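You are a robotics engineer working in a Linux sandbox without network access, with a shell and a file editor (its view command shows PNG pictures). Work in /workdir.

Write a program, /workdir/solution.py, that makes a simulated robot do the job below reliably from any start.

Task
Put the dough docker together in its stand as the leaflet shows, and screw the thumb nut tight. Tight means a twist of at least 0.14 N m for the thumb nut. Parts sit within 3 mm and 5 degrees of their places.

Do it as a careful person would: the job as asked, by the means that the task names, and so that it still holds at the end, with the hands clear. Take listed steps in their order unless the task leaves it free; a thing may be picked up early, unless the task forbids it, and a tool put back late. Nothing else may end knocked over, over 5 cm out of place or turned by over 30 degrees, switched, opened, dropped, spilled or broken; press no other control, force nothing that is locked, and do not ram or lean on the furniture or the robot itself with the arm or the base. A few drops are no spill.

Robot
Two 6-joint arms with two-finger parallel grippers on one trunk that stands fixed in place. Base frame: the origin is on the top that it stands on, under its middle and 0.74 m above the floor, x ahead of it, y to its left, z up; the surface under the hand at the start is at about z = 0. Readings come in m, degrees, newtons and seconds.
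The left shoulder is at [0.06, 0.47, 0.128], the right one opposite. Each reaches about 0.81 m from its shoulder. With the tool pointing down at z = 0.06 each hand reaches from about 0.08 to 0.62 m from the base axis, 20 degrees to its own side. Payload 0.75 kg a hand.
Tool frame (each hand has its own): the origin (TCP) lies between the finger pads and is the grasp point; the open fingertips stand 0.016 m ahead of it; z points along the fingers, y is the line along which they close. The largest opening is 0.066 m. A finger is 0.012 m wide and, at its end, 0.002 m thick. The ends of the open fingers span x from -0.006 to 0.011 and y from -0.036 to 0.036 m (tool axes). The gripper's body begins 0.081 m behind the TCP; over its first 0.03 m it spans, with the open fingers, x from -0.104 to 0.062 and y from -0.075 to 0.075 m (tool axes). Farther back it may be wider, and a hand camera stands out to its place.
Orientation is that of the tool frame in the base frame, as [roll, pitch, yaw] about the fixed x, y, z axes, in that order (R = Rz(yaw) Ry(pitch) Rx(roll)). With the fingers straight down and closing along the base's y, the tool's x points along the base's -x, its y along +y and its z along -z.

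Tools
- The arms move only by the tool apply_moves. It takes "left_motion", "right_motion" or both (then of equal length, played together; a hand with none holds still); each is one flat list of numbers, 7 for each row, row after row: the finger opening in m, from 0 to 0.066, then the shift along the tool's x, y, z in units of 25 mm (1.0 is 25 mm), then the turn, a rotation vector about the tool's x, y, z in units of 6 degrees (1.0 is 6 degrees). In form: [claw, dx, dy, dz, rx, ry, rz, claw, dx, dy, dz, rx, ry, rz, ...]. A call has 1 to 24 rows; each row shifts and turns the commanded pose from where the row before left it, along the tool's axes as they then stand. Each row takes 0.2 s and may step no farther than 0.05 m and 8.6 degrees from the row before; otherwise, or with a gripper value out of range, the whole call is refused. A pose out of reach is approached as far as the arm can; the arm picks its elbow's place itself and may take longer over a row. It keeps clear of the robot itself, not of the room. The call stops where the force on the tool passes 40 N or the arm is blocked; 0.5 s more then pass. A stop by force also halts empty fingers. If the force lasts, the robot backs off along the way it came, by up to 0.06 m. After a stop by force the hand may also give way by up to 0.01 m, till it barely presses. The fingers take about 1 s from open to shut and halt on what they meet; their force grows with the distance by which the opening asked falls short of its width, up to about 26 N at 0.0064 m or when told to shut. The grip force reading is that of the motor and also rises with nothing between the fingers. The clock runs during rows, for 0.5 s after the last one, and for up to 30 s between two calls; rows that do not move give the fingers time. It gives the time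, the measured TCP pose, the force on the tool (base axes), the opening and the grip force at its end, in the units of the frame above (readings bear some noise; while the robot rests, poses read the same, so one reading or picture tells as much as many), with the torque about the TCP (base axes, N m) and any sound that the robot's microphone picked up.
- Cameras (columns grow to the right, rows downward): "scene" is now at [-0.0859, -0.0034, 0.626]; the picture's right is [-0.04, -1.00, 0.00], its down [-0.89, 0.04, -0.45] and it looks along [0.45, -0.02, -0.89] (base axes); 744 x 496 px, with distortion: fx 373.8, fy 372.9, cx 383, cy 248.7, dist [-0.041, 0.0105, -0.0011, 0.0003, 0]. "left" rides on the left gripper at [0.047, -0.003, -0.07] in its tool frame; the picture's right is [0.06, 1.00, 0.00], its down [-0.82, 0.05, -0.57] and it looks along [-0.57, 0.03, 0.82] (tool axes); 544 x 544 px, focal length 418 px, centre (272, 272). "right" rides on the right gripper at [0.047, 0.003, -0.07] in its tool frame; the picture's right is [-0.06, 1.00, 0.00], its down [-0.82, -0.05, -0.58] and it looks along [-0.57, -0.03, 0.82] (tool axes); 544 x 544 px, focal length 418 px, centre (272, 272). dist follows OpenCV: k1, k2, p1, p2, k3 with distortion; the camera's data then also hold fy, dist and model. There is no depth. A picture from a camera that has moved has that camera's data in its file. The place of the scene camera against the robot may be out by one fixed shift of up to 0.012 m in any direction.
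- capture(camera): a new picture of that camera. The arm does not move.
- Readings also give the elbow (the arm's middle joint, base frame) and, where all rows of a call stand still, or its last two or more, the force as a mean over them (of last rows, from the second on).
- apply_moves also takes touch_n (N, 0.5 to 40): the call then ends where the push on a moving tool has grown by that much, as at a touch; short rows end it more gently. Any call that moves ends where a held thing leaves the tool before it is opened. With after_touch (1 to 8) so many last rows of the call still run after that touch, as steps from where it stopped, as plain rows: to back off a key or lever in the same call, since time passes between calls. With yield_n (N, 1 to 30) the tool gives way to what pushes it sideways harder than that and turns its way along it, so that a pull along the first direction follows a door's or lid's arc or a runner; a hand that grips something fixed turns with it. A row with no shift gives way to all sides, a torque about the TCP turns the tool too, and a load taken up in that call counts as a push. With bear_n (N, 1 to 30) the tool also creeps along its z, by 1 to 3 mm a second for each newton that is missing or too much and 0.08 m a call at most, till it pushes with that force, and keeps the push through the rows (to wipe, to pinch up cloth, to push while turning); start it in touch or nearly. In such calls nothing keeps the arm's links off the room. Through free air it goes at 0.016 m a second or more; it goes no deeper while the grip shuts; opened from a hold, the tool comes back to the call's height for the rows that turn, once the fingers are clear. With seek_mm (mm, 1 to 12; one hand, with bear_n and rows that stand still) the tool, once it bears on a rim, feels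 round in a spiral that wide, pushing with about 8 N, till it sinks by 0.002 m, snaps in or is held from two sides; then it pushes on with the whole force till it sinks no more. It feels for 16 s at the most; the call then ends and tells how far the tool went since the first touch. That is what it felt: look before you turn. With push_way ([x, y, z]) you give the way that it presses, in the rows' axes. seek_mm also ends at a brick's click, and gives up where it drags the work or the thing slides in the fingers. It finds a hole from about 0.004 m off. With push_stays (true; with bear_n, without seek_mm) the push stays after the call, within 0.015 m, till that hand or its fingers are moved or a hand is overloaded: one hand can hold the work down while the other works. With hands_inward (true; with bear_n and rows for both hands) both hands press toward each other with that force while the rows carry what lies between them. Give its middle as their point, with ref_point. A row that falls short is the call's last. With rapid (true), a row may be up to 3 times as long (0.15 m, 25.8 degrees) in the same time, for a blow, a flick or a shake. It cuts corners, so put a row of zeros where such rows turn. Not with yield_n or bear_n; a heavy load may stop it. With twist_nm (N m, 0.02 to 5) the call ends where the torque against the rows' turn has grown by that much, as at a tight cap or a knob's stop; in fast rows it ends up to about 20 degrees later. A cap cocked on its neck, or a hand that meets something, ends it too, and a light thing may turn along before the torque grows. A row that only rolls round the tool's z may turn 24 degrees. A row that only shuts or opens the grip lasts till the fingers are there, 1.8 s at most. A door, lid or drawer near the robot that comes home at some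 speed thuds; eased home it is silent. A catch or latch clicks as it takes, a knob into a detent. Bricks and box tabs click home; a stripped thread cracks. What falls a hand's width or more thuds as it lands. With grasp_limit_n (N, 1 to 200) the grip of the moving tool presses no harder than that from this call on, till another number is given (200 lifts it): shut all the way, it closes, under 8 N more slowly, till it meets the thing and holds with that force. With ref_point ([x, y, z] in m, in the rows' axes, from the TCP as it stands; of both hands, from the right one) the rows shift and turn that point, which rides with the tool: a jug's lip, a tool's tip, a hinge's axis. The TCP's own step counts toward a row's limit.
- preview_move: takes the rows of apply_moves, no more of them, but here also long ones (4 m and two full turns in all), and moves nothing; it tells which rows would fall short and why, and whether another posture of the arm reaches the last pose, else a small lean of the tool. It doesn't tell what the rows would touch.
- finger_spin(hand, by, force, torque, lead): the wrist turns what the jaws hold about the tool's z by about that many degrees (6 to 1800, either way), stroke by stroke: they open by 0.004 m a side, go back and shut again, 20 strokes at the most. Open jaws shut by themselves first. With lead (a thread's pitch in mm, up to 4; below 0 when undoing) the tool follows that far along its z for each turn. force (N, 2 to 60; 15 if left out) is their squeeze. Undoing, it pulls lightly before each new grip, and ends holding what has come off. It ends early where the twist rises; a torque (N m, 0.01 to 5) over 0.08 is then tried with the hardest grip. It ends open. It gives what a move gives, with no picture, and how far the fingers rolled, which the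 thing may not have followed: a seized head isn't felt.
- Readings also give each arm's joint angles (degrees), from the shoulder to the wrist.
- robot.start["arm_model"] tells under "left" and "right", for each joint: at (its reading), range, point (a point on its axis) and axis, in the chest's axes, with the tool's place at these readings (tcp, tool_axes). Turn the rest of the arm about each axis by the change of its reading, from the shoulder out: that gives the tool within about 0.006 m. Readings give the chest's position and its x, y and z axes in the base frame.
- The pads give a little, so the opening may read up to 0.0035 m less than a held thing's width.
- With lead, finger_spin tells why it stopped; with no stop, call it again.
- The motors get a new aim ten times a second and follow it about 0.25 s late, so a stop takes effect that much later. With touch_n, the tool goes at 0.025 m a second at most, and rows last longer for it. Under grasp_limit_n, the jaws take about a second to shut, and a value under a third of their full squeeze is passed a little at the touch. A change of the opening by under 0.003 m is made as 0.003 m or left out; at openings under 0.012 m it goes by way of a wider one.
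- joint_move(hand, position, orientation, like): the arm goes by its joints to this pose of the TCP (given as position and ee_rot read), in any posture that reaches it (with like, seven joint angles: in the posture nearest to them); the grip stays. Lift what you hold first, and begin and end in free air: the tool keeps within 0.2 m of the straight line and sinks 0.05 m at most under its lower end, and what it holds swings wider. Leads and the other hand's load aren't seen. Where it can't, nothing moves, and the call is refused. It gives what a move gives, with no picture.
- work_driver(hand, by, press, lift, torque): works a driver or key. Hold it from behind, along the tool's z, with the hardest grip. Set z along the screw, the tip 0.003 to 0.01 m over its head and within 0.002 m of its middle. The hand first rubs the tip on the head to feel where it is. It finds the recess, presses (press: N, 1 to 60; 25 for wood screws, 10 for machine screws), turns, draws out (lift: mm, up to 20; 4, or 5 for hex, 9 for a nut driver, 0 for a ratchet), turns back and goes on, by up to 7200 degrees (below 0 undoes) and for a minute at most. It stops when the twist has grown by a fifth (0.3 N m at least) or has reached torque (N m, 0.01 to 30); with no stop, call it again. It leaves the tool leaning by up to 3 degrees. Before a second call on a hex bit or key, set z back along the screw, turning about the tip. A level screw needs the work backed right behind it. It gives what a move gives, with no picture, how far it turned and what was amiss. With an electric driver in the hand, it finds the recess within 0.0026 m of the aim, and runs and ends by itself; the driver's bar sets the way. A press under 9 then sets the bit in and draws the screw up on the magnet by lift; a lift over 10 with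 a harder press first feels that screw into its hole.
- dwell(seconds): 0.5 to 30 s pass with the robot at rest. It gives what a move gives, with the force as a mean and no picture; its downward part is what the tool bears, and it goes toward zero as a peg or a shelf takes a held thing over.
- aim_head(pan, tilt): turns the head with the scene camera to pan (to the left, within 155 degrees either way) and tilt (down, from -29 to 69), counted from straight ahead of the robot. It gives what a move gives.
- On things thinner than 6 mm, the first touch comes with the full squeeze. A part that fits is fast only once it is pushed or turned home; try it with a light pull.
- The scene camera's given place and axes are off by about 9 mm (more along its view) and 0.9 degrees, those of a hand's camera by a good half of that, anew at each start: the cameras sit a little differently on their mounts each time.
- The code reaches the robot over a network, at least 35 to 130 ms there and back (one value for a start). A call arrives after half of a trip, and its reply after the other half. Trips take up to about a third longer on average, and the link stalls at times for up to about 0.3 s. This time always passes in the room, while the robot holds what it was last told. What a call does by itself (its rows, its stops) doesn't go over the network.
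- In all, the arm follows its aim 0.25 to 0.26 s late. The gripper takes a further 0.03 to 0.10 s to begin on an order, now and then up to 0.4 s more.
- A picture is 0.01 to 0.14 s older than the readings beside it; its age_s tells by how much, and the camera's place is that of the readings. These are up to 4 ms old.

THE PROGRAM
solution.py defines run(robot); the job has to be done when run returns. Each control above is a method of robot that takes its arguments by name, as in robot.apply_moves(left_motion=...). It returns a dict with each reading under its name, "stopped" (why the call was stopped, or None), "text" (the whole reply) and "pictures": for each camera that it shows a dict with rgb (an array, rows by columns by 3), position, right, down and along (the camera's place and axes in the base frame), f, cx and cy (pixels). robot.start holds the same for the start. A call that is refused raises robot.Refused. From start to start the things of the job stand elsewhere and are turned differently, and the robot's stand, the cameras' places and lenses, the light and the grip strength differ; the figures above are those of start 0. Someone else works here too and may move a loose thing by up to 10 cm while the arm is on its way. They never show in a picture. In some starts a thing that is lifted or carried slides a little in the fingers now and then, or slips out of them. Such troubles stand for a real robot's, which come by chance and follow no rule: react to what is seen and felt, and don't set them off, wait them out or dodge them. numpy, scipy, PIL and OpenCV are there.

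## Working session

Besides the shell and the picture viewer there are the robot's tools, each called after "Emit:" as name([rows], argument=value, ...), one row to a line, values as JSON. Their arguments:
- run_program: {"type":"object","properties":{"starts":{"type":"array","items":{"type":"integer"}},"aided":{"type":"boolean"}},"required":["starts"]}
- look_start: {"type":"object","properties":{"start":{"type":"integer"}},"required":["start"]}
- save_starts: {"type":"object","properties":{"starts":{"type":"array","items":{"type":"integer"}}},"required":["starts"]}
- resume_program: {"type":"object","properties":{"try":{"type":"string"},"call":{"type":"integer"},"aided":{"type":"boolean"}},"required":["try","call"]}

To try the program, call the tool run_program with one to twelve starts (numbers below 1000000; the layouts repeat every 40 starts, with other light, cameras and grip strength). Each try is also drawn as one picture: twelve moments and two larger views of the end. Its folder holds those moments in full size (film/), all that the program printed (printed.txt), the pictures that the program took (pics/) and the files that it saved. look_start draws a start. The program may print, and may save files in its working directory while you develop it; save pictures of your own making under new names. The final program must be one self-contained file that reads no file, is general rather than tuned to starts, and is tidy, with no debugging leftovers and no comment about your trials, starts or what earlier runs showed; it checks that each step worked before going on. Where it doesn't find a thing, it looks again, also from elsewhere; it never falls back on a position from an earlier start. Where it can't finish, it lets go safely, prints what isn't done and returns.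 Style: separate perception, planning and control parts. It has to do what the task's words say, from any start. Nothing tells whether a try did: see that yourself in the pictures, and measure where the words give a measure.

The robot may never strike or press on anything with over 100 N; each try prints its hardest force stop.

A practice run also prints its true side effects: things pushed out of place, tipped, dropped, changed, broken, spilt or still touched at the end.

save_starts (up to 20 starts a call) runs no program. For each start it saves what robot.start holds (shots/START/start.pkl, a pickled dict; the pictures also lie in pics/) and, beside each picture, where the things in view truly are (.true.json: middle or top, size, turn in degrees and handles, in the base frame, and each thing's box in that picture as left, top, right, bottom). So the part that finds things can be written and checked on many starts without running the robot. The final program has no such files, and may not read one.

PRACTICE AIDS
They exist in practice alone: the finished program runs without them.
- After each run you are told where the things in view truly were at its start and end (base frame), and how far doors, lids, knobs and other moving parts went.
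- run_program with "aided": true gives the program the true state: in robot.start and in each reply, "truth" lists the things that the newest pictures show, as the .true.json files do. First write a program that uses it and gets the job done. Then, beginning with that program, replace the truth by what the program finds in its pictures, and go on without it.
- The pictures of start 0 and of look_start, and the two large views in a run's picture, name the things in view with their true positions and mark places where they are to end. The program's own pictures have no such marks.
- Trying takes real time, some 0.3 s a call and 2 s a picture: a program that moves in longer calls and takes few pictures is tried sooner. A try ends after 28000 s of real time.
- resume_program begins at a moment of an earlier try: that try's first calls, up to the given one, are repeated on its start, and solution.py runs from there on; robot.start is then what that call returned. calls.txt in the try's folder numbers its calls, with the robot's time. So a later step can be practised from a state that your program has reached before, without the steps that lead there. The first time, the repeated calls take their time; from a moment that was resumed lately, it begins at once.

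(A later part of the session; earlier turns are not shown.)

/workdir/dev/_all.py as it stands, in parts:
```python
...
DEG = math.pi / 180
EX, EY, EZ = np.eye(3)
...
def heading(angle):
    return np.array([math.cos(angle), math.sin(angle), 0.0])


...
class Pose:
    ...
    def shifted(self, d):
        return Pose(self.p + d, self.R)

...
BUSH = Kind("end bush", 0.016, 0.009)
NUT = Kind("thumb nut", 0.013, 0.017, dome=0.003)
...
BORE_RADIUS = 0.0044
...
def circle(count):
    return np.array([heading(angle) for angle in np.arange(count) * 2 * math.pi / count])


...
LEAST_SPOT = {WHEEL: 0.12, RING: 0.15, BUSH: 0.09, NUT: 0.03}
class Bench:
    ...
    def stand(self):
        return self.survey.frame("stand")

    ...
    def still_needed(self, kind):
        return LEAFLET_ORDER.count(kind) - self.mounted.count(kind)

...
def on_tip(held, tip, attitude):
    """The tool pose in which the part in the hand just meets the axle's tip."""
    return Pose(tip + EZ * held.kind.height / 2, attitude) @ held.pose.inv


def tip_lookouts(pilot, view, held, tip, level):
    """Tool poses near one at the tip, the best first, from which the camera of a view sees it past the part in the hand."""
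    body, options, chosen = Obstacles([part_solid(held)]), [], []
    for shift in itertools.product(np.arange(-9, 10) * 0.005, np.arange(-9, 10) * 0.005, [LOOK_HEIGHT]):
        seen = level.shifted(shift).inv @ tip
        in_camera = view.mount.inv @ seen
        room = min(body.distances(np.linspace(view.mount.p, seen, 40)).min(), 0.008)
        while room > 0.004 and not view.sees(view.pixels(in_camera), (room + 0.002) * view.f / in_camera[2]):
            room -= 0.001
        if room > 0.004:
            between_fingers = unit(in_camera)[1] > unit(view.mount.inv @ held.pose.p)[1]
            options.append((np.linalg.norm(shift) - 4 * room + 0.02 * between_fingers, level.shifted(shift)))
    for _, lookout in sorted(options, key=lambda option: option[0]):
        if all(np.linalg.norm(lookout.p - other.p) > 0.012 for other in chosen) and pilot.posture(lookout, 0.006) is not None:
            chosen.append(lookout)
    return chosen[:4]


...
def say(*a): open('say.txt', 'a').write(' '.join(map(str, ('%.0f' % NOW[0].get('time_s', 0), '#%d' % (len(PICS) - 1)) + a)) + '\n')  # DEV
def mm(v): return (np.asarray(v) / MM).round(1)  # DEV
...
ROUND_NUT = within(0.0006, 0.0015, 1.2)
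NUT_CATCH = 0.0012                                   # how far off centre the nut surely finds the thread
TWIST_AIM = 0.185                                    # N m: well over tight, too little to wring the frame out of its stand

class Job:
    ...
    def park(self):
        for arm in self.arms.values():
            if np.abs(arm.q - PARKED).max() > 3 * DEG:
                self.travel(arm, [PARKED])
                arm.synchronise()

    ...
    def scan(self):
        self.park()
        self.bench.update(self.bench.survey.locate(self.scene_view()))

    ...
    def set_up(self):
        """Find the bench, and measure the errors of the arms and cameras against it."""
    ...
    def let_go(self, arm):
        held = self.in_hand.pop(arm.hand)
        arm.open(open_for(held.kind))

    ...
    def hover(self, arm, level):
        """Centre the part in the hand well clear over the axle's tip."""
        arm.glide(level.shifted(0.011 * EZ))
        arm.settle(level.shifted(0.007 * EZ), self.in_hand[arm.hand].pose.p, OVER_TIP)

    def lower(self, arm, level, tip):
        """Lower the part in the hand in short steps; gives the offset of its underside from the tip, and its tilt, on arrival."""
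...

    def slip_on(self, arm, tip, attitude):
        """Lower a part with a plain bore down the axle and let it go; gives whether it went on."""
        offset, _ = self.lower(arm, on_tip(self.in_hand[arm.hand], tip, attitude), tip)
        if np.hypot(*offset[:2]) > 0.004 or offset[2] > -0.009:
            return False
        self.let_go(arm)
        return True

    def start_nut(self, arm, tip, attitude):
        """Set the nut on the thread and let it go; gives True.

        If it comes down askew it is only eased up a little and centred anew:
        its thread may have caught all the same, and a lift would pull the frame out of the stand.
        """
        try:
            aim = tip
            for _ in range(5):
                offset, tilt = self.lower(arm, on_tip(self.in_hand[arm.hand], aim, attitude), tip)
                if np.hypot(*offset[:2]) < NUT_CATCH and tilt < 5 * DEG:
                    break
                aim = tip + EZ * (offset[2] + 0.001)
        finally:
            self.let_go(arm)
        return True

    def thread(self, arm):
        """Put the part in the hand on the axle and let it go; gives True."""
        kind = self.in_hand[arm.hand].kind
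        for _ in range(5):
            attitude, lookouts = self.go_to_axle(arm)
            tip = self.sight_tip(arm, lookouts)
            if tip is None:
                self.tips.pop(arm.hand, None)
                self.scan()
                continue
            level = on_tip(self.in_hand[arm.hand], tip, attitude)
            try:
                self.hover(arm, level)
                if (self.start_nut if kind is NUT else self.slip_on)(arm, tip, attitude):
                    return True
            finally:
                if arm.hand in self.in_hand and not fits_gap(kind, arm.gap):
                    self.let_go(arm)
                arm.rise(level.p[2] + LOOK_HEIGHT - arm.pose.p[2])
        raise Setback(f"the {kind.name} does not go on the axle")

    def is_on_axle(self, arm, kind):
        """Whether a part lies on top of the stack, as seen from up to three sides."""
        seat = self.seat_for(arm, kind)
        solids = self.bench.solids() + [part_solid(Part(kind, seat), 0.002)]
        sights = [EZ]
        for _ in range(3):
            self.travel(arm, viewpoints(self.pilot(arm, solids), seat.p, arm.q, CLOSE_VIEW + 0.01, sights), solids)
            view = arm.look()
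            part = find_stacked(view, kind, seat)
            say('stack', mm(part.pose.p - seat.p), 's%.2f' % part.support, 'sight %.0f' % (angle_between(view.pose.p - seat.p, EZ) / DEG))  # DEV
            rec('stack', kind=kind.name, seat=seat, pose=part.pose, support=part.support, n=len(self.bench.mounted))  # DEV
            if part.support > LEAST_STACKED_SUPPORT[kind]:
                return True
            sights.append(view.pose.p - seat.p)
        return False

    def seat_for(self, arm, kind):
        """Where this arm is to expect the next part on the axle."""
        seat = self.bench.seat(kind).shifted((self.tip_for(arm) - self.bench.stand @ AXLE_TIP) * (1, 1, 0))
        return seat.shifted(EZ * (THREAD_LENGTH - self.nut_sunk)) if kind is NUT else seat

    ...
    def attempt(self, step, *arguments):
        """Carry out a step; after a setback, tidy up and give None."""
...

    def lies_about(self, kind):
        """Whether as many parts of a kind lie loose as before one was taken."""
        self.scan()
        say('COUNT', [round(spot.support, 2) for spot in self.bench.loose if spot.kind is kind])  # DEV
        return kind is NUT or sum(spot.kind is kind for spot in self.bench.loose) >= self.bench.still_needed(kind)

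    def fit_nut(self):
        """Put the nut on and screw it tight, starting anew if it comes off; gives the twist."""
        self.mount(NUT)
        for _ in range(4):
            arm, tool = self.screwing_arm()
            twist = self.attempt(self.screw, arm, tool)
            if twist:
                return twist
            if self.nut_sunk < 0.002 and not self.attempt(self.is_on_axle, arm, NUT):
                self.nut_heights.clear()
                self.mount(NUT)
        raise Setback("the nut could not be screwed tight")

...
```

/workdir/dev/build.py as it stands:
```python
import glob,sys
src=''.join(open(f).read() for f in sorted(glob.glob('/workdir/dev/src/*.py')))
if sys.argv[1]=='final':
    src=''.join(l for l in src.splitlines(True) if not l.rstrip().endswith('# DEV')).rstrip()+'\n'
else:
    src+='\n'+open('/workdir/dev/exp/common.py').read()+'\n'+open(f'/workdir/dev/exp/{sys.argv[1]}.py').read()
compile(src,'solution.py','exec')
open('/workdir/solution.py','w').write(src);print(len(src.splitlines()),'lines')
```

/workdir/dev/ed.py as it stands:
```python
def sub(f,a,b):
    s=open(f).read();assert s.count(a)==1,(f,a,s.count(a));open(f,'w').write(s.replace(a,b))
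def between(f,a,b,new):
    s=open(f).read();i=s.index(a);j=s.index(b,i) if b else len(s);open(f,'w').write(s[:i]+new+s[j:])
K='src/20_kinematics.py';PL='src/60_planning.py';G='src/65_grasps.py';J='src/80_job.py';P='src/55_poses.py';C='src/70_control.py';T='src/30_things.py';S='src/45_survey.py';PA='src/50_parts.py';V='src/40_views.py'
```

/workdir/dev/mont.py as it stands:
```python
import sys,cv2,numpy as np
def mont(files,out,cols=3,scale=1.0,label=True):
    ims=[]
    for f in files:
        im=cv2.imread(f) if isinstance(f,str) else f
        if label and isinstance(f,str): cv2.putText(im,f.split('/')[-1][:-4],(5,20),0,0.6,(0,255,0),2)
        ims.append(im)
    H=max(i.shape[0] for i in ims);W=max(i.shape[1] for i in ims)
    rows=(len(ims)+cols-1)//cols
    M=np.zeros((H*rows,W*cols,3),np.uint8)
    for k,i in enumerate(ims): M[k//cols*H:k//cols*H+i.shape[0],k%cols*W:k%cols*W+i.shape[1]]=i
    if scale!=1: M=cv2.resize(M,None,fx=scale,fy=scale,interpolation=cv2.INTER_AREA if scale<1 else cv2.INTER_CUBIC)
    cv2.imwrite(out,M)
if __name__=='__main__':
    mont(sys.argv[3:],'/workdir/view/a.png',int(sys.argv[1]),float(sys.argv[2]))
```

```bash
cd /workdir/runs; grep -H COUNT 0[23]*/say.txt | cut -c1-120 | head -40; grep -n LEAST_SPOT ../dev/src/*.py | head -2; echo; grep -h -B6 "SETBACK there is no" 02[6-9]*/say.txt 03[13]*/say.txt | grep ===== | grep -v nut | cut -c1-100; echo; grep -H "finds no way" 02[6-9]*/say.txt 03*/say.txt | cut -c1-120; grep -H "out of reach" 03*/say.txt | cut -c1-140; grep -B14 -A14 "out of reach" 033_start807/say.txt | cut -c1-150
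```

```text
023_start226/say.txt:994 #161 COUNT []
023_start234/say.txt:160 #31 COUNT [0.35]
028_start412/say.txt:981 #151 COUNT [0.03]
028_start427/say.txt:878 #130 COUNT []
031_start434/say.txt:169 #33 COUNT [0.3]
031_start437/say.txt:153 #27 COUNT [0.33]
032_start445/say.txt:199 #32 COUNT [0.07]
032_start446/say.txt:174 #32 COUNT [0.05]
032_start452/say.txt:189 #32 COUNT [0.06]
032_start455/say.txt:192 #33 COUNT [0.06]
032_start456/say.txt:203 #32 COUNT [0.05]
032_start460/say.txt:188 #32 COUNT [0.07]
032_start461/say.txt:198 #34 COUNT [0.07]
032_start462/say.txt:201 #32 COUNT [0.07]
032_start467/say.txt:204 #33 COUNT []
032_start472/say.txt:171 #32 COUNT [0.05]
032_start473/say.txt:188 #32 COUNT []
032_start473/say.txt:328 #50 COUNT [0.05]
032_start477/say.txt:305 #47 COUNT [0.05]
033_start813/say.txt:902 #131 COUNT []
033_start837/say.txt:163 #27 COUNT [0.37, 0.09]
033_start837/say.txt:214 #35 COUNT []
033_start837/say.txt:766 #117 COUNT []
../dev/src/65_grasps.py:5:LEAST_SPOT = {WHEEL: 0.12, RING: 0.15, BUSH: 0.09, NUT: 0.03}
../dev/src/65_grasps.py:49:            if support > LEAST_SPOT[spot.kind] and point[0] > -0.09 and abs(point[1]) < 0.5 and not hidden and not known:

636 #98 ===== 9 pin wheel [134. 283.  14.] s0.74 loose 3
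600 #95 ===== 8 spacer ring [ -29.5 -177.5   14. ] s0.55 loose 4
687 #111 ===== 8 spacer ring [ 272.  -453.5   14. ] s0.18 loose 3
725 #118 ===== 8 spacer ring [ 260. -389.   14.] s0.15 loose 3
761 #125 ===== 8 spacer ring [ 369.5 -390.5   14. ] s0.19 loose 3
428 #61 ===== 5 pin wheel [152.  209.5  14. ] s0.65 loose 7
91 #19 ===== 0 end bush [  87.5 -156.5   14. ] s0.33 loose 12
162 #28 ===== 1 pin wheel [290. 148.  14.] s0.35 loose 11
585 #85 ===== 8 spacer ring [  41.  -279.5   14. ] s0.49 loose 4
96 #19 ===== 0 end bush [ 275. -371.   14.] s0.20 loose 12
172 #28 ===== 1 pin wheel [263. 145.  14.] s0.59 loose 11
89 #19 ===== 0 end bush [  54.5 -219.5   14. ] s0.62 loose 12
220 #37 ===== 2 spacer ring [ 228.5 -219.5   14. ] s0.53 loose 10
393 #62 ===== 5 pin wheel [ 80. 286.  14.] s0.81 loose 7
223 #37 ===== 2 spacer ring [ 183.5 -245.    14. ] s0.54 loose 10

026_start266/say.txt:890 #150 SETBACK the right arm finds no way
026_start266/say.txt:1006 #173 SETBACK the right arm finds no way
026_start266/say.txt:1122 #196 SETBACK the right arm finds no way
026_start266/say.txt:1216 #214 SETBACK the right arm finds no way
026_start266/say.txt:1332 #237 SETBACK the right arm finds no way
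026_start266/say.txt:1448 #260 SETBACK the right arm finds no way
026_start266/say.txt:1564 #283 SETBACK the right arm finds no way
026_start266/say.txt:1659 #301 SETBACK the right arm finds no way
031_start437/say.txt:149 #26 SETBACK the right arm finds no way
032_start460/say.txt:1032 #175 SETBACK the left arm finds no way
032_start477/say.txt:299 #46 SETBACK the right arm finds no way
033_start837/say.txt:158 #26 SETBACK the right arm finds no way 
033_start837/say.txt:209 #34 SETBACK the right arm finds no way 
033_start837/say.txt:761 #116 SETBACK the right arm finds no way 
031_start429/say.txt:628 #97 SETBACK the right arm was stopped: out of reach
031_start429/say.txt:652 #101 SETBACK the right arm was stopped: out of reach
033_start807/say.txt:666 #99 SETBACK the left arm was stopped: out of reach 
627 #93   down [0.9 0.9 1.6] [-1.7, -5.6, 0.6]
628 #93   down [1.2 0.8 6.2] [2.0, 4.8, 2.6]
629 #93   down [ 0.6  1.1 13.3] [2.3, 6.9, 2.0]
630 #93   down [ 0.7  0.8 22.2] [3.2, 6.6, 2.2]
631 #94   held p[ 3.2  0.  13.2] lean 24.8 roll 0.7 s0.76 gap 19.2
631 #94   on [ -0.6  -0.7 -22.5] tilt 0.5 []
642 #95 stack [ 0.3 -2.6 -3.1] s0.74 sight 31
647 #95   sync right [-0.23 -0.04  0.04  0.    0.1  -0.03]
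647 #96 ===== 9 pin wheel [-26.5 253.   14. ] s0.45 loose 3
655 #98 inspect left [-24.7 251.7  12.1] off [ 1.8 -1.3 -1.9] tilt 21 s0.82 2
655 #98   not allowed left [ 69. -13. 157.  58.  54.  40.]
655 #98   not allowed left [ 72. -15. 156.  55.  52.  45.]
664 #98   grasp False 62.0 [  67.  -12.  157.   60.   57. -143.]
665 #99   again [ 0.2 -0.4 -2.4] s0.77
666 #99 SETBACK the left arm was stopped: out of reach 
668 #99   sync left [-0.4  -0.2  -0.06 -0.28  0.17  0.11]
675 #99   sync left [-0.04  0.11 -0.13 -0.3   0.02  0.12]
675 #100 ===== 9 pin wheel [-26.5 253.   14. ] s0.45 loose 3
683 #102 inspect left [-24.8 251.8  12.2] off [ 1.7 -1.2 -1.8] tilt 21 s0.82 2
683 #102   not allowed left [ 69. -13. 157.  58.  54.  40.]
683 #102   not allowed left [ 72. -15. 156.  55.  52.  45.]
692 #102   grasp False 62.0 [  73.    8.  136.   42.   76. -143.]
693 #103   again [ 0.2 -0.3 -3.3] s0.61
696 #103   settle [-0.1  0.6 -0.4 -0.3 -0.   0.1]
697 #103   gap 51.4 expect p[ 4.2 -0.5 13.1] lean -72.1 roll -0.3 s0.00
701 #104   held p[ 4.1 -0.  12.3] lean -73.2 roll -0.1 s0.77 gap 51.1
703 #104 lay down [135.7 260.1  23.5] tilt 15
705 #104   settle [-0.1  0.7  1.5  0.3  0.9  0.3]
706 #104   settle [ 0.2  0.9  0.4  0.5  0.4 -0. ]
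```

```bash
cd /workdir/dev; cat > /tmp/e91.py <<'EOF'
from ed import *
between(J,'    def slip_on(self','    def thread(self','''    def slip_on(self, arm, tip, attitude):
        """Lower a part with a plain bore down the axle and let it go; gives whether it went on."""
        level = on_tip(self.in_hand[arm.hand], tip, attitude)
        self.hover(arm, level)
        offset, _ = self.lower(arm, level, tip)
        if np.hypot(*offset[:2]) > 0.004 or offset[2] > -0.009:
            return False
        self.let_go(arm)
        return True

    def start_nut(self, arm, tip, attitude):
        """Set the nut on the thread and let it go; gives True.

        It is first rested on the tip off centre, and counts as on the thread once it sinks deeper than that.
        After a miss it is only eased up: were it caught all the same, a lift would pull the frame out of the stand.
        """
        beside = beside_tip(self.in_hand[arm.hand], tip, attitude)
        self.hover(arm, beside)
        resting = self.lower(arm, beside, tip)[0][2]
        misses = []
        try:
            for _ in range(7):
                aim = tip + next_aim(misses) + EZ * (resting + 0.001)
                say('  aim', mm(aim - tip))  # DEV
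                offset, tilt = self.lower(arm, on_tip(self.in_hand[arm.hand], aim, attitude), tip)
                if offset[2] < resting - NUT_DROP and tilt < 6 * DEG:
                    break
                misses.append(offset * (1, 1, 0))
        finally:
            self.let_go(arm)
        return True

''')
sub(J,'''                self.hover(arm, level)
                if (self.start_nut''','''                if (self.start_nut''')
sub(J,'''NUT_CATCH = 0.0012                                   # how far off centre the nut surely finds the thread
''','''NUT_DROP = 0.0012                                    # how far at least the nut sinks over the tip as it finds the thread
''')
between(J,'    def is_on_axle(self','        seat = self.seat_for(arm, kind)\n        solids','''    def is_on_axle(self, first, kind):
        """Whether a part lies on top of the stack, as seen by one hand or else by the other."""
        for arm in sorted(self.arms.values(), key=lambda other: other is not first):
            seen = self.attempt(self.sees_on_axle, arm, kind)
            if seen is not None:
                return seen
            self.park()
        return False

    def sees_on_axle(self, arm, kind):
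        """Whether a hand's camera finds a part on top of the stack, from up to three sides."""
''')
between(J,'    def lies_about(self','    def fit_nut(self','''    def lies_about(self, kind):
        """Whether as many parts of a kind plainly lie loose as before one was taken."""
        self.scan()
        say('COUNT', [round(spot.support, 2) for spot in self.bench.loose if spot.kind is kind])  # DEV
        plain = [spot for spot in self.bench.loose if spot.kind is kind and spot.support > 3 * LEAST_SPOT[kind]]
        return kind is NUT or len(plain) >= self.bench.still_needed(kind)

''')
sub(G,'''def tip_lookouts(''','''def beside_tip(held, tip, attitude):
    """The like pose with the part's face on the tip, off centre towards one finger so that it cannot swing between them."""
    level = on_tip(held, tip, attitude)
    across = level.R[:, 1]
    return level.shifted(math.copysign(BORE_RADIUS, across[0]) * across)


def next_aim(misses):
    """Where to try the nut next, from where the tip was seen: near there, but away from earlier misses."""
    def promise(aim):
        return min([np.linalg.norm(aim - miss) for miss in misses] + [0.0015]) - 0.4 * np.linalg.norm(aim)

    return max([np.zeros(3), *(0.0008 * circle(6)), *(0.0016 * circle(12))], key=promise)


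def tip_lookouts(''')
EOF
PYTHONPATH=. python3 /tmp/e91.py; cat > exp/e10.py <<'EOF'
def _run(robot):
    job=Job(robot);job.set_up()
    rng=np.random.default_rng(int(abs(robot.start['left_position'][0])*1e4+abs(robot.start['right_position'][1])*1e7))
    start=job.start_nut;bad=rng.random()<0.6
    def biased(arm,tip,attitude):
        if bad:
            b=heading(rng.uniform(0,6.28))*0.0018;tip=tip+b;say('BIAS',mm(b))
        return start(arm,tip,attitude)
    job.start_nut=biased
    for _ in range(4):
        arm=job.attempt(job.fetch,NUT)
        if arm: break
    job.attempt(job.thread,arm)
    say('SEEN',job.attempt(job.is_on_axle,arm,BUSH))
EOF
python3 build.py e10; cat > t76.py <<'EOF'
from lib import *
for first in ([0,0,0],[0.001,0,0],[0.0016,0,0]):
    m=[np.array(first,float)]
    for _ in range(6): m.append(next_aim(m))
    print((np.array(m)[:,:2]*1000).round(1).tolist())
print(next_aim([]))
EOF
python3 t76.py
```

```text
2320 lines
[[0.0, 0.0], [1.6, 0.0], [0.8, 1.4], [-0.8, 1.4], [-1.6, 0.0], [-0.8, -1.4], [0.8, -1.4]]
[[1.0, 0.0], [-0.4, 0.7], [-0.4, -0.7], [0.0, 0.0], [0.8, -1.4], [0.8, 1.4], [-1.6, 0.0]]
[[1.6, 0.0], [0.0, 0.0], [0.8, 1.4], [-0.8, 1.4], [-1.6, 0.0], [-0.8, -1.4], [0.8, -1.4]]
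[0. 0. 0.]
```

```bash
cd /workdir/dev; cat > /tmp/e92.py <<'EOF'
from ed import *
between(G,'def next_aim(','def tip_lookouts(','''def next_aim(misses):
    """Where the axle's tip most likely is, counted from where it was seen, after the nut has missed it at some places."""
    places = np.array(list(itertools.product(np.arange(-10, 11), np.arange(-10, 11), [0]))) * 0.0003

    def near(point):
        return np.exp(-np.sum((places - point) ** 2, axis=1) / (2 * 0.001 ** 2))

    chances = near(0) * np.prod([1 - near(miss) for miss in misses], axis=0)
    return places[chances.argmax()]


''')
EOF
PYTHONPATH=. python3 /tmp/e92.py; python3 t76.py;  python3 build.py e10
```

```text
[[0.0, 0.0], [-1.2, 0.0], [1.2, 0.0], [0.0, -1.5], [0.0, 1.5], [1.5, -1.2], [-1.5, 1.2]]
[[1.0, 0.0], [-0.6, 0.0], [0.0, -1.2], [0.0, 1.2], [-1.8, 0.0], [1.5, -1.2], [1.5, 1.2]]
[[1.6, 0.0], [-0.3, 0.0], [0.0, -1.2], [0.0, 1.2], [-1.5, 0.0], [1.2, -1.2], [1.2, 1.2]]
[0. 0. 0.]
2323 lines
```

Emit:
run_program(starts=[517,493,480,512,486,496,485,492,500,507,502,495], aided=true)

```text
start 517: the program ran to its end; ended at 165 s after 151 calls; force stops 0; side effects: none; picture: runs/034_start517/film.png
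truly, at the start (base frame, m): end bush middle [0.259, -0.232, 0.013], turned 113.0 degrees; pin wheel middle [0.031, 0.3, 0.014], turned -19.0 degrees; spacer ring middle [0.137, -0.186, 0.013], turned -27.0 degrees; pin wheel middle [0.049, 0.225, 0.014], turned 12.0 degrees; spacer ring middle [0.05, -0.109, 0.009], turned 27.0 degrees; pin wheel middle [0.165, 0.226, 0.014], turned -86.0 degrees; spacer ring middle [0.022, -0.273, 0.01], turned -115.0 degrees; pin wheel middle [0.214, 0.313, 0.014], turned 41.0 degrees; spacer ring middle [0.228, -0.124, 0.013], turned 126.0 degrees; pin wheel middle [0.24, 0.211, 0.014], turned -94.0 degrees; end bush middle [0.132, -0.109, 0.01], turned 40.0 degrees; thumb nut middle [0.037, -0.192, 0.017], turned -12.0 degrees; dough docker leaflet middle [0.445, 0.041, 0.133], turned -83.0 degrees; docker handle middle [0.217, 0.025, 0.084], turned -90.0 degrees; docker stand middle [0.217, 0.04, 0.045], turned -90.0 degrees; yellow parts board middle [0.156, -0.19, 0.004], turned -88.0 degrees
truly, at the end (base frame, m): end bush middle [0.259, -0.232, 0.013], turned 113.0 degrees; pin wheel middle [0.031, 0.3, 0.014], turned -19.0 degrees; spacer ring middle [0.137, -0.186, 0.013], turned -27.0 degrees; pin wheel middle [0.049, 0.225, 0.014], turned 12.0 degrees; spacer ring middle [0.05, -0.109, 0.009], turned 27.0 degrees; pin wheel middle [0.165, 0.226, 0.014], turned -86.0 degrees; spacer ring middle [0.022, -0.273, 0.01], turned -115.0 degrees; pin wheel middle [0.214, 0.313, 0.014], turned 41.0 degrees; spacer ring middle [0.228, -0.124, 0.013], turned 126.0 degrees; pin wheel middle [0.24, 0.211, 0.014], turned -94.0 degrees; end bush middle [0.132, -0.109, 0.01], turned 40.0 degrees; thumb nut middle [0.217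, 0.11, 0.161], turned -75.0 degrees; docker handle middle [0.217, 0.026, 0.084], turned -90.0 degrees; docker stand middle [0.217, 0.04, 0.045], turned -90.0 degrees; dough docker leaflet middle [0.445, 0.041, 0.133], turned -83.0 degrees; blue wheel board middle [0.162, 0.273, 0.004], turned -86.0 degrees
Setback: the right arm finds no way.

start 493: the program ran to its end; ended at 233 s after 208 calls; force stops 0; side effects: none; picture: runs/034_start493/film.png
truly, at the start (base frame, m): end bush middle [0.212, -0.224, 0.013], turned 60.0 degrees; pin wheel middle [-0.002, 0.243, 0.014], turned -58.0 degrees; spacer ring middle [0.07, -0.176, 0.013], turned 108.0 degrees; pin wheel middle [0.078, 0.297, 0.014], turned -93.0 degrees; spacer ring middle [0.051, -0.271, 0.013], turned 103.0 degrees; pin wheel middle [0.118, 0.201, 0.014], turned -93.0 degrees; spacer ring middle [0.238, -0.175, 0.011], turned 84.0 degrees; pin wheel middle [0.151, 0.28, 0.014], turned 56.0 degrees; spacer ring middle [0.102, -0.279, 0.013], turned -118.0 degrees; pin wheel middle [0.204, 0.155, 0.014], turned -93.0 degrees; end bush middle [-0.011, -0.165, 0.01], turned -2.0 degrees; thumb nut middle [0.255, -0.283, 0.013], turned 87.0 degrees; dough docker leaflet middle [0.395, 0.048, 0.133], turned -95.0 degrees; docker handle middle [0.167, -0.025, 0.084], turned -90.0 degrees; docker stand middle [0.167, -0.01, 0.045], turned -90.0 degrees; blue wheel board middle [0.12, 0.248, 0.004], turned -93.0 degrees
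truly, at the end (base frame, m): end bush middle [0.16, -0.206, 0.013], turned 59.0 degrees; pin wheel middle [-0.002, 0.243, 0.014], turned -58.0 degrees; spacer ring middle [0.07, -0.176, 0.013], turned 108.0 degrees; pin wheel middle [0.078, 0.297, 0.014], turned -93.0 degrees; spacer ring middle [0.051, -0.271, 0.013], turned 103.0 degrees; pin wheel middle [0.118, 0.201, 0.014], turned -93.0 degrees; spacer ring middle [0.238, -0.175, 0.011], turned 84.0 degrees; pin wheel middle [0.151, 0.28, 0.014], turned 56.0 degrees; spacer ring middle [0.102, -0.279, 0.013], turned -118.0 degrees; pin wheel middle [0.204, 0.155, 0.014], turned -93.0 degrees; end bush middle [-0.011, -0.165, 0.01], turned -2.0 degrees; thumb nut middle [0.167, 0.059, 0.161], turned -111.0 degrees; docker handle middle [0.167, -0.025, 0.084], turned -90.0 degrees; docker stand middle [0.167, -0.01, 0.045], turned -90.0 degrees; dough docker leaflet middle [0.395, 0.048, 0.133], turned -95.0 degrees; blue wheel board middle [0.12, 0.248, 0.004], turned -93.0 degrees

start 480: the program ran to its end; ended at 167 s after 149 calls; force stops 0; side effects: none; picture: runs/034_start480/film.png
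truly, at the start (base frame, m): end bush middle [0.09, -0.158, 0.009], turned 36.0 degrees; pin wheel middle [-0.022, 0.212, 0.013], turned 72.0 degrees; spacer ring middle [0.133, -0.214, 0.013], turned -12.0 degrees; pin wheel middle [-0.008, 0.302, 0.014], turned 21.0 degrees; spacer ring middle [0.054, -0.313, 0.013], turned -81.0 degrees; pin wheel middle [0.069, 0.164, 0.014], turned 89.0 degrees; spacer ring middle [0.199, -0.312, 0.013], turned 81.0 degrees; pin wheel middle [0.162, 0.287, 0.014], turned -90.0 degrees; spacer ring middle [-0.021, -0.308, 0.01], turned -62.0 degrees; pin wheel middle [0.203, 0.159, 0.014], turned -170.0 degrees; end bush middle [0.073, -0.22, 0.013], turned 73.0 degrees; thumb nut middle [0.008, -0.171, 0.017], turned -114.0 degrees; dough docker leaflet middle [0.389, 0.037, 0.133], turned -87.0 degrees; docker handle middle [0.167, -0.024, 0.084], turned -90.0 degrees; docker stand middle [0.167, -0.01, 0.045], turned -90.0 degrees; blue wheel board middle [0.117, 0.24, 0.004], turned -90.0 degrees
truly, at the end (base frame, m): end bush middle [0.09, -0.158, 0.009], turned 36.0 degrees; pin wheel middle [-0.022, 0.212, 0.013], turned 72.0 degrees; spacer ring middle [0.133, -0.214, 0.013], turned -12.0 degrees; pin wheel middle [-0.008, 0.302, 0.014], turned 21.0 degrees; spacer ring middle [0.054, -0.313, 0.013], turned -81.0 degrees; pin wheel middle [0.069, 0.164, 0.014], turned 89.0 degrees; spacer ring middle [0.199, -0.312, 0.013], turned 81.0 degrees; pin wheel middle [0.162, 0.287, 0.014], turned -90.0 degrees; spacer ring middle [-0.021, -0.308, 0.01], turned -62.0 degrees; pin wheel middle [0.203, 0.159, 0.014], turned -170.0 degrees; end bush middle [0.073, -0.22, 0.013], turned 73.0 degrees; thumb nut middle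 [0.166, 0.06, 0.161], turned 170.0 degrees; docker handle middle [0.167, -0.024, 0.084], turned -90.0 degrees; docker stand middle [0.167, -0.01, 0.045], turned -90.0 degrees; dough docker leaflet middle [0.389, 0.037, 0.133], turned -87.0 degrees; blue wheel board middle [0.117, 0.24, 0.004], turned -90.0 degrees

start 512: the program ran to its end; ended at 193 s after 170 calls; force stops 0; side effects: none; picture: runs/034_start512/film.png
truly, at the start (base frame, m): end bush middle [0.151, -0.249, 0.013], turned -65.0 degrees; pin wheel middle [-0.016, 0.253, 0.014], turned 114.0 degrees; spacer ring middle [0.175, -0.186, 0.013], turned -45.0 degrees; pin wheel middle [0.072, 0.287, 0.014], turned -90.0 degrees; spacer ring middle [0.116, -0.302, 0.013], turned 60.0 degrees; pin wheel middle [0.103, 0.147, 0.014], turned 101.0 degrees; spacer ring middle [0.081, -0.21, 0.013], turned -109.0 degrees; pin wheel middle [0.162, 0.287, 0.014], turned -90.0 degrees; spacer ring middle [0.229, -0.159, 0.01], turned 114.0 degrees; pin wheel middle [0.226, 0.153, 0.014], turned -127.0 degrees; end bush middle [-0.023, -0.292, 0.013], turned 118.0 degrees; thumb nut middle [-0.015, -0.2, 0.017], turned 6.0 degrees; dough docker leaflet middle [0.392, 0.003, 0.133], turned -91.0 degrees; docker handle middle [0.167, -0.024, 0.084], turned -90.0 degrees; docker stand middle [0.167, -0.01, 0.045], turned -90.0 degrees; blue wheel board middle [0.117, 0.24, 0.004], turned -90.0 degrees
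truly, at the end (base frame, m): end bush middle [0.151, -0.249, 0.013], turned -65.0 degrees; pin wheel middle [-0.016, 0.253, 0.014], turned 114.0 degrees; spacer ring middle [0.175, -0.186, 0.013], turned -45.0 degrees; pin wheel middle [0.072, 0.287, 0.014], turned -90.0 degrees; spacer ring middle [0.116, -0.302, 0.013], turned 60.0 degrees; pin wheel middle [0.103, 0.147, 0.014], turned 101.0 degrees; spacer ring middle [0.081, -0.21, 0.013], turned -109.0 degrees; pin wheel middle [0.162, 0.287, 0.014], turned -90.0 degrees; spacer ring middle [0.229, -0.159, 0.01], turned 114.0 degrees; pin wheel middle [0.226, 0.153, 0.014], turned -127.0 degrees; end bush middle [-0.023, -0.292, 0.013], turned 118.0 degrees; thumb nut middle [0.167, 0.06, 0.161], turned -74.0 degrees; docker handle middle [0.167, -0.024, 0.084], turned -90.0 degrees; docker stand middle [0.167, -0.01, 0.045], turned -90.0 degrees; dough docker leaflet middle [0.392, 0.003, 0.133], turned -91.0 degrees; blue wheel board middle [0.117, 0.24, 0.004], turned -90.0 degrees
Setback: the fingers missed the thumb nut.

start 486: the program ran to its end; ended at 169 s after 152 calls; force stops 0; side effects: none; picture: runs/034_start486/film.png
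truly, at the start (base frame, m): end bush middle [0.189, -0.321, 0.013], turned 88.0 degrees; pin wheel middle [0.03, 0.191, 0.014], turned -88.0 degrees; spacer ring middle [0.118, -0.175, 0.01], turned -113.0 degrees; pin wheel middle [0.006, 0.272, 0.014], turned -136.0 degrees; spacer ring middle [0.112, -0.237, 0.013], turned -75.0 degrees; pin wheel middle [0.142, 0.138, 0.011], turned 89.0 degrees; spacer ring middle [0.073, -0.246, 0.013], turned 57.0 degrees; pin wheel middle [0.159, 0.289, 0.014], turned -88.0 degrees; spacer ring middle [0.242, -0.281, 0.013], turned 0.0 degrees; pin wheel middle [0.223, 0.192, 0.014], turned -121.0 degrees; end bush middle [0.196, -0.209, 0.013], turned 14.0 degrees; thumb nut middle [0.01, -0.281, 0.017], turned 151.0 degrees; dough docker leaflet middle [0.391, 0.076, 0.133], turned -88.0 degrees; docker handle middle [0.167, -0.025, 0.084], turned -90.0 degrees; docker stand middle [0.167, -0.01, 0.045], turned -90.0 degrees; yellow parts board middle [0.113, -0.256, 0.004], turned -93.0 degrees
truly, at the end (base frame, m): end bush middle [0.189, -0.321, 0.013], turned 88.0 degrees; pin wheel middle [0.03, 0.191, 0.014], turned -88.0 degrees; spacer ring middle [0.118, -0.175, 0.01], turned -113.0 degrees; pin wheel middle [0.006, 0.272, 0.014], turned -136.0 degrees; spacer ring middle [0.112, -0.237, 0.013], turned -75.0 degrees; pin wheel middle [0.142, 0.138, 0.011], turned 89.0 degrees; spacer ring middle [0.073, -0.246, 0.013], turned 57.0 degrees; pin wheel middle [0.159, 0.289, 0.014], turned -88.0 degrees; spacer ring middle [0.242, -0.281, 0.013], turned 0.0 degrees; pin wheel middle [0.223, 0.192, 0.014], turned -121.0 degrees; end bush middle [0.196, -0.209, 0.013], turned 14.0 degrees; thumb nut middle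 [0.167, 0.06, 0.161], turned 58.0 degrees; docker handle middle [0.167, -0.025, 0.084], turned -90.0 degrees; docker stand middle [0.167, -0.01, 0.045], turned -90.0 degrees; dough docker leaflet middle [0.391, 0.076, 0.133], turned -88.0 degrees; blue wheel board middle [0.116, 0.241, 0.004], turned -88.0 degrees

start 496: the program ran to its end; ended at 180 s after 147 calls; force stops 0; side effects: none; picture: runs/034_start496/film.png
truly, at the start (base frame, m): end bush middle [0.077, -0.164, 0.011], turned 143.0 degrees; pin wheel middle [-0.005, 0.198, 0.014], turned -21.0 degrees; spacer ring middle [0.222, -0.237, 0.013], turned -121.0 degrees; pin wheel middle [0.048, 0.293, 0.014], turned -68.0 degrees; spacer ring middle [0.1, -0.214, 0.013], turned 167.0 degrees; pin wheel middle [0.106, 0.205, 0.014], turned 103.0 degrees; spacer ring middle [0.205, -0.291, 0.013], turned -64.0 degrees; pin wheel middle [0.171, 0.301, 0.014], turned -81.0 degrees; spacer ring middle [0.068, -0.324, 0.01], turned -101.0 degrees; pin wheel middle [0.205, 0.193, 0.014], turned -90.0 degrees; end bush middle [-0.03, -0.297, 0.013], turned -151.0 degrees; thumb nut middle [0.151, -0.171, 0.014], turned -38.0 degrees; docker handle middle [0.167, -0.025, 0.084], turned -90.0 degrees; dough docker leaflet middle [0.39, 0.117, 0.133], turned -86.0 degrees; docker stand middle [0.167, -0.01, 0.045], turned -90.0 degrees; blue wheel board middle [0.117, 0.24, 0.004], turned -90.0 degrees
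truly, at the end (base frame, m): end bush middle [0.077, -0.165, 0.011], turned 143.0 degrees; pin wheel middle [-0.005, 0.198, 0.014], turned -21.0 degrees; spacer ring middle [0.221, -0.238, 0.013], turned -121.0 degrees; pin wheel middle [0.048, 0.293, 0.014], turned -68.0 degrees; spacer ring middle [0.1, -0.215, 0.013], turned 167.0 degrees; pin wheel middle [0.106, 0.205, 0.014], turned 103.0 degrees; spacer ring middle [0.205, -0.292, 0.013], turned -64.0 degrees; pin wheel middle [0.171, 0.301, 0.014], turned -81.0 degrees; spacer ring middle [0.068, -0.324, 0.011], turned -100.0 degrees; pin wheel middle [0.205, 0.193, 0.014], turned -90.0 degrees; end bush middle [-0.031, -0.298, 0.013], turned -151.0 degrees; thumb nut middle [0.167, 0.06, 0.161], turned -34.0 degrees; docker handle middle [0.167, -0.024, 0.084], turned -90.0 degrees; docker stand middle [0.167, -0.01, 0.045], turned -90.0 degrees; dough docker leaflet middle [0.39, 0.117, 0.133], turned -86.0 degrees; blue wheel board middle [0.117, 0.24, 0.004], turned -90.0 degrees

start 485: the program ran to its end; ended at 186 s after 155 calls; force stops 0; side effects: none; picture: runs/034_start485/film.png
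truly, at the start (base frame, m): end bush middle [0.199, -0.317, 0.013], turned 115.0 degrees; pin wheel middle [0.101, 0.099, 0.014], turned 78.0 degrees; spacer ring middle [0.273, -0.205, 0.01], turned 96.0 degrees; pin wheel middle [0.122, 0.237, 0.014], turned -90.0 degrees; spacer ring middle [0.07, -0.215, 0.013], turned -97.0 degrees; pin wheel middle [0.187, 0.143, 0.014], turned -94.0 degrees; spacer ring middle [0.126, -0.261, 0.013], turned -36.0 degrees; pin wheel middle [0.212, 0.237, 0.014], turned -90.0 degrees; spacer ring middle [0.11, -0.214, 0.013], turned -112.0 degrees; pin wheel middle [0.255, 0.143, 0.014], turned -90.0 degrees; end bush middle [0.048, -0.278, 0.013], turned 47.0 degrees; thumb nut middle [0.301, -0.291, 0.013], turned 118.0 degrees; docker handle middle [0.217, -0.074, 0.084], turned -90.0 degrees; dough docker leaflet middle [0.441, -0.035, 0.133], turned -93.0 degrees; docker stand middle [0.217, -0.06, 0.045], turned -90.0 degrees; yellow parts board middle [0.157, -0.285, 0.004], turned -90.0 degrees
truly, at the end (base frame, m): end bush middle [0.199, -0.317, 0.013], turned 115.0 degrees; pin wheel middle [0.101, 0.099, 0.014], turned 78.0 degrees; spacer ring middle [0.273, -0.205, 0.01], turned 96.0 degrees; pin wheel middle [0.122, 0.237, 0.014], turned -90.0 degrees; spacer ring middle [0.07, -0.215, 0.013], turned -97.0 degrees; pin wheel middle [0.187, 0.143, 0.014], turned -94.0 degrees; spacer ring middle [0.126, -0.261, 0.013], turned -36.0 degrees; pin wheel middle [0.212, 0.237, 0.014], turned -90.0 degrees; spacer ring middle [0.11, -0.214, 0.013], turned -112.0 degrees; pin wheel middle [0.255, 0.143, 0.014], turned -90.0 degrees; end bush middle [0.048, -0.278, 0.013], turned 47.0 degrees; thumb nut middle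 [0.217, 0.01, 0.161], turned -150.0 degrees; docker handle middle [0.217, -0.074, 0.084], turned -90.0 degrees; docker stand middle [0.217, -0.06, 0.045], turned -90.0 degrees; dough docker leaflet middle [0.441, -0.035, 0.133], turned -93.0 degrees; blue wheel board middle [0.167, 0.19, 0.004], turned -90.0 degrees

start 492: the program ran to its end; ended at 188 s after 153 calls; force stops 0; side effects: none; picture: runs/034_start492/film.png
truly, at the start (base frame, m): end bush middle [0.271, -0.367, 0.012], turned 43.0 degrees; pin wheel middle [0.079, 0.143, 0.014], turned -90.0 degrees; spacer ring middle [0.133, -0.332, 0.013], turned -119.0 degrees; pin wheel middle [0.026, 0.234, 0.012], turned 102.0 degrees; spacer ring middle [0.272, -0.21, 0.011], turned -108.0 degrees; pin wheel middle [0.179, 0.157, 0.014], turned 147.0 degrees; spacer ring middle [0.049, -0.308, 0.013], turned -106.0 degrees; pin wheel middle [0.176, 0.241, 0.014], turned -14.0 degrees; spacer ring middle [0.18, -0.295, 0.013], turned -177.0 degrees; pin wheel middle [0.284, 0.146, 0.014], turned 79.0 degrees; end bush middle [0.132, -0.229, 0.013], turned -89.0 degrees; thumb nut middle [0.209, -0.372, 0.014], turned -79.0 degrees; docker handle middle [0.217, -0.074, 0.084], turned -90.0 degrees; yellow parts board middle [0.157, -0.29, 0.004], turned -90.0 degrees; docker stand middle [0.217, -0.06, 0.045], turned -90.0 degrees; napkin middle [0.362, -0.571, 0.016], its own corners [[0.403, -0.603, 0.001], [0.351, -0.662, 0.016], [0.258, -0.541, 0.001], [0.46, -0.445, 0.001]], 34% lying open
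truly, at the end (base frame, m): end bush middle [0.271, -0.367, 0.012], turned 43.0 degrees; pin wheel middle [0.079, 0.143, 0.014], turned -90.0 degrees; spacer ring middle [0.133, -0.332, 0.013], turned -119.0 degrees; pin wheel middle [0.026, 0.234, 0.012], turned 102.0 degrees; spacer ring middle [0.272, -0.21, 0.011], turned -108.0 degrees; pin wheel middle [0.179, 0.157, 0.014], turned 147.0 degrees; spacer ring middle [0.049, -0.308, 0.013], turned -106.0 degrees; pin wheel middle [0.176, 0.241, 0.014], turned -14.0 degrees; spacer ring middle [0.18, -0.295, 0.013], turned -177.0 degrees; pin wheel middle [0.284, 0.146, 0.014], turned 79.0 degrees; end bush middle [0.132, -0.229, 0.013], turned -89.0 degrees; thumb nut middle [0.217, 0.01, 0.161], turned 139.0 degrees; docker handle middle [0.217, -0.074, 0.084], turned -90.0 degrees; docker stand middle [0.217, -0.06, 0.045], turned -90.0 degrees; dough docker leaflet middle [0.434, 0.02, 0.133], turned -89.0 degrees; blue wheel board middle [0.167, 0.19, 0.004], turned -90.0 degrees

start 500: the program ran to its end; ended at 186 s after 154 calls; force stops 0; side effects: none; picture: runs/034_start500/film.png
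truly, at the start (base frame, m): end bush middle [0.059, -0.272, 0.013], turned 157.0 degrees; pin wheel middle [0.09, 0.132, 0.014], turned -74.0 degrees; spacer ring middle [0.286, -0.316, 0.013], turned 0.0 degrees; pin wheel middle [0.122, 0.237, 0.014], turned -90.0 degrees; spacer ring middle [0.203, -0.209, 0.01], turned 106.0 degrees; pin wheel middle [0.167, 0.143, 0.014], turned -90.0 degrees; spacer ring middle [0.288, -0.245, 0.013], turned -154.0 degrees; pin wheel middle [0.212, 0.237, 0.014], turned -90.0 degrees; spacer ring middle [0.019, -0.321, 0.013], turned -33.0 degrees; pin wheel middle [0.255, 0.143, 0.014], turned -90.0 degrees; end bush middle [0.189, -0.333, 0.013], turned -34.0 degrees; thumb nut middle [0.24, -0.275, 0.017], turned 152.0 degrees; docker handle middle [0.217, -0.074, 0.084], turned -90.0 degrees; dough docker leaflet middle [0.435, -0.103, 0.133], turned -85.0 degrees; docker stand middle [0.217, -0.06, 0.045], turned -90.0 degrees; yellow parts board middle [0.155, -0.285, 0.004], turned -98.0 degrees
truly, at the end (base frame, m): end bush middle [0.059, -0.272, 0.013], turned 157.0 degrees; pin wheel middle [0.09, 0.132, 0.014], turned -74.0 degrees; spacer ring middle [0.286, -0.316, 0.013], turned 0.0 degrees; pin wheel middle [0.122, 0.237, 0.014], turned -90.0 degrees; spacer ring middle [0.203, -0.209, 0.01], turned 106.0 degrees; pin wheel middle [0.167, 0.143, 0.014], turned -90.0 degrees; spacer ring middle [0.288, -0.245, 0.013], turned -154.0 degrees; pin wheel middle [0.212, 0.237, 0.014], turned -90.0 degrees; spacer ring middle [0.019, -0.321, 0.013], turned -33.0 degrees; pin wheel middle [0.255, 0.143, 0.014], turned -90.0 degrees; end bush middle [0.189, -0.333, 0.013], turned -34.0 degrees; thumb nut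 middle [0.217, 0.01, 0.161], turned -75.0 degrees; docker handle middle [0.217, -0.074, 0.084], turned -90.0 degrees; docker stand middle [0.217, -0.06, 0.045], turned -90.0 degrees; dough docker leaflet middle [0.435, -0.103, 0.133], turned -85.0 degrees; blue wheel board middle [0.167, 0.19, 0.004], turned -90.0 degrees

start 507: the program ran to its end; ended at 182 s after 157 calls; force stops 0; side effects: none; picture: runs/034_start507/film.png
truly, at the start (base frame, m): end bush middle [0.032, -0.246, 0.012], turned -148.0 degrees; pin wheel middle [0.027, 0.218, 0.012], turned 70.0 degrees; spacer ring middle [0.198, -0.221, 0.013], turned 84.0 degrees; pin wheel middle [0.131, 0.214, 0.014], turned 149.0 degrees; spacer ring middle [0.267, -0.213, 0.01], turned 0.0 degrees; pin wheel middle [0.157, 0.088, 0.012], turned -6.0 degrees; spacer ring middle [0.112, -0.228, 0.013], turned -24.0 degrees; pin wheel middle [0.212, 0.237, 0.014], turned -90.0 degrees; spacer ring middle [0.173, -0.299, 0.013], turned -71.0 degrees; pin wheel middle [0.245, 0.15, 0.014], turned 54.0 degrees; end bush middle [0.147, -0.372, 0.009], turned 125.0 degrees; thumb nut middle [0.265, -0.348, 0.017], turned -126.0 degrees; dough docker leaflet middle [0.419, 0.024, 0.133], turned -90.0 degrees; docker handle middle [0.217, -0.074, 0.084], turned -90.0 degrees; docker stand middle [0.217, -0.06, 0.045], turned -90.0 degrees; yellow parts board middle [0.167, -0.288, 0.004], turned -93.0 degrees
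truly, at the end (base frame, m): end bush middle [0.032, -0.246, 0.012], turned -148.0 degrees; pin wheel middle [0.027, 0.218, 0.012], turned 70.0 degrees; spacer ring middle [0.198, -0.221, 0.013], turned 84.0 degrees; pin wheel middle [0.131, 0.214, 0.014], turned 149.0 degrees; spacer ring middle [0.267, -0.213, 0.01], turned 0.0 degrees; pin wheel middle [0.157, 0.088, 0.012], turned -6.0 degrees; spacer ring middle [0.112, -0.228, 0.013], turned -24.0 degrees; pin wheel middle [0.212, 0.237, 0.014], turned -90.0 degrees; spacer ring middle [0.173, -0.299, 0.013], turned -71.0 degrees; pin wheel middle [0.245, 0.15, 0.014], turned 54.0 degrees; end bush middle [0.147, -0.372, 0.009], turned 125.0 degrees; thumb nut middle [0.217, 0.01, 0.161], turned 22.0 degrees; docker handle middle [0.217, -0.075, 0.084], turned -90.0 degrees; docker stand middle [0.217, -0.06, 0.045], turned -90.0 degrees; dough docker leaflet middle [0.419, 0.024, 0.133], turned -90.0 degrees; blue wheel board middle [0.167, 0.19, 0.004], turned -90.0 degrees

start 502: the program ran to its end; ended at 187 s after 157 calls; force stops 0; side effects: none; picture: runs/034_start502/film.png
truly, at the start (base frame, m): end bush middle [0.017, -0.279, 0.011], turned 69.0 degrees; pin wheel middle [0.137, 0.104, 0.014], turned 124.0 degrees; spacer ring middle [0.202, -0.217, 0.013], turned 175.0 degrees; pin wheel middle [0.023, 0.229, 0.011], turned -119.0 degrees; spacer ring middle [0.237, -0.361, 0.013], turned -18.0 degrees; pin wheel middle [0.207, 0.238, 0.014], turned -152.0 degrees; spacer ring middle [0.226, -0.252, 0.013], turned -3.0 degrees; pin wheel middle [0.11, 0.214, 0.014], turned -9.0 degrees; spacer ring middle [0.131, -0.232, 0.013], turned 179.0 degrees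; pin wheel middle [0.229, 0.154, 0.014], turned 104.0 degrees; end bush middle [0.284, -0.211, 0.011], turned 146.0 degrees; thumb nut middle [0.29, -0.374, 0.013], turned 72.0 degrees; docker handle middle [0.217, -0.074, 0.084], turned -90.0 degrees; dough docker leaflet middle [0.445, -0.059, 0.133], turned -96.0 degrees; docker stand middle [0.217, -0.06, 0.045], turned -90.0 degrees; yellow parts board middle [0.157, -0.29, 0.004], turned -90.0 degrees
truly, at the end (base frame, m): end bush middle [0.017, -0.279, 0.011], turned 69.0 degrees; pin wheel middle [0.137, 0.104, 0.014], turned 124.0 degrees; spacer ring middle [0.202, -0.217, 0.013], turned 175.0 degrees; pin wheel middle [0.023, 0.229, 0.011], turned -119.0 degrees; spacer ring middle [0.237, -0.361, 0.013], turned -18.0 degrees; pin wheel middle [0.207, 0.238, 0.014], turned -152.0 degrees; spacer ring middle [0.226, -0.252, 0.013], turned -3.0 degrees; pin wheel middle [0.11, 0.214, 0.014], turned -9.0 degrees; spacer ring middle [0.131, -0.232, 0.013], turned 179.0 degrees; pin wheel middle [0.229, 0.154, 0.014], turned 104.0 degrees; end bush middle [0.284, -0.211, 0.011], turned 146.0 degrees; thumb nut middle [0.217, 0.01, 0.161], turned -110.0 degrees; docker handle middle [0.217, -0.074, 0.084], turned -90.0 degrees; docker stand middle [0.217, -0.06, 0.045], turned -90.0 degrees; dough docker leaflet middle [0.445, -0.059, 0.133], turned -96.0 degrees; blue wheel board middle [0.167, 0.19, 0.004], turned -90.0 degrees

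start 495: the program ran to its end; ended at 178 s after 154 calls; force stops 0; side effects: none; picture: runs/034_start495/film.png
truly, at the start (base frame, m): end bush middle [0.043, -0.297, 0.013], turned -99.0 degrees; pin wheel middle [0.029, 0.193, 0.014], turned -90.0 degrees; spacer ring middle [0.181, -0.243, 0.013], turned -171.0 degrees; pin wheel middle [0.08, 0.276, 0.014], turned 162.0 degrees; spacer ring middle [-0.034, -0.311, 0.01], turned 94.0 degrees; pin wheel middle [0.117, 0.193, 0.014], turned -90.0 degrees; spacer ring middle [-0.007, -0.254, 0.013], turned 130.0 degrees; pin wheel middle [-0.024, 0.277, 0.012], turned -122.0 degrees; spacer ring middle [0.004, -0.173, 0.013], turned -157.0 degrees; pin wheel middle [0.231, 0.174, 0.014], turned 166.0 degrees; end bush middle [0.185, -0.317, 0.012], turned 8.0 degrees; thumb nut middle [0.234, -0.279, 0.017], turned -71.0 degrees; docker handle middle [0.167, -0.025, 0.084], turned -90.0 degrees; yellow parts board middle [0.107, -0.24, 0.004], turned -90.0 degrees; dough docker leaflet middle [0.384, 0.055, 0.133], turned -91.0 degrees; docker stand middle [0.167, -0.01, 0.045], turned -90.0 degrees
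truly, at the end (base frame, m): end bush middle [0.043, -0.297, 0.013], turned -99.0 degrees; pin wheel middle [0.029, 0.193, 0.014], turned -90.0 degrees; spacer ring middle [0.181, -0.243, 0.013], turned -171.0 degrees; pin wheel middle [0.08, 0.276, 0.014], turned 162.0 degrees; spacer ring middle [-0.034, -0.311, 0.01], turned 94.0 degrees; pin wheel middle [0.117, 0.193, 0.014], turned -90.0 degrees; spacer ring middle [-0.007, -0.254, 0.013], turned 130.0 degrees; pin wheel middle [-0.024, 0.277, 0.012], turned -122.0 degrees; spacer ring middle [0.004, -0.173, 0.013], turned -157.0 degrees; pin wheel middle [0.231, 0.174, 0.014], turned 166.0 degrees; end bush middle [0.185, -0.317, 0.012], turned 8.0 degrees; thumb nut middle [0.167, 0.06, 0.161], turned 97.0 degrees; docker handle middle [0.167, -0.025, 0.084], turned -90.0 degrees; docker stand middle [0.167, -0.01, 0.045], turned -90.0 degrees; dough docker leaflet middle [0.384, 0.055, 0.133], turned -91.0 degrees; blue wheel board middle [0.117, 0.24, 0.004], turned -90.0 degrees
```

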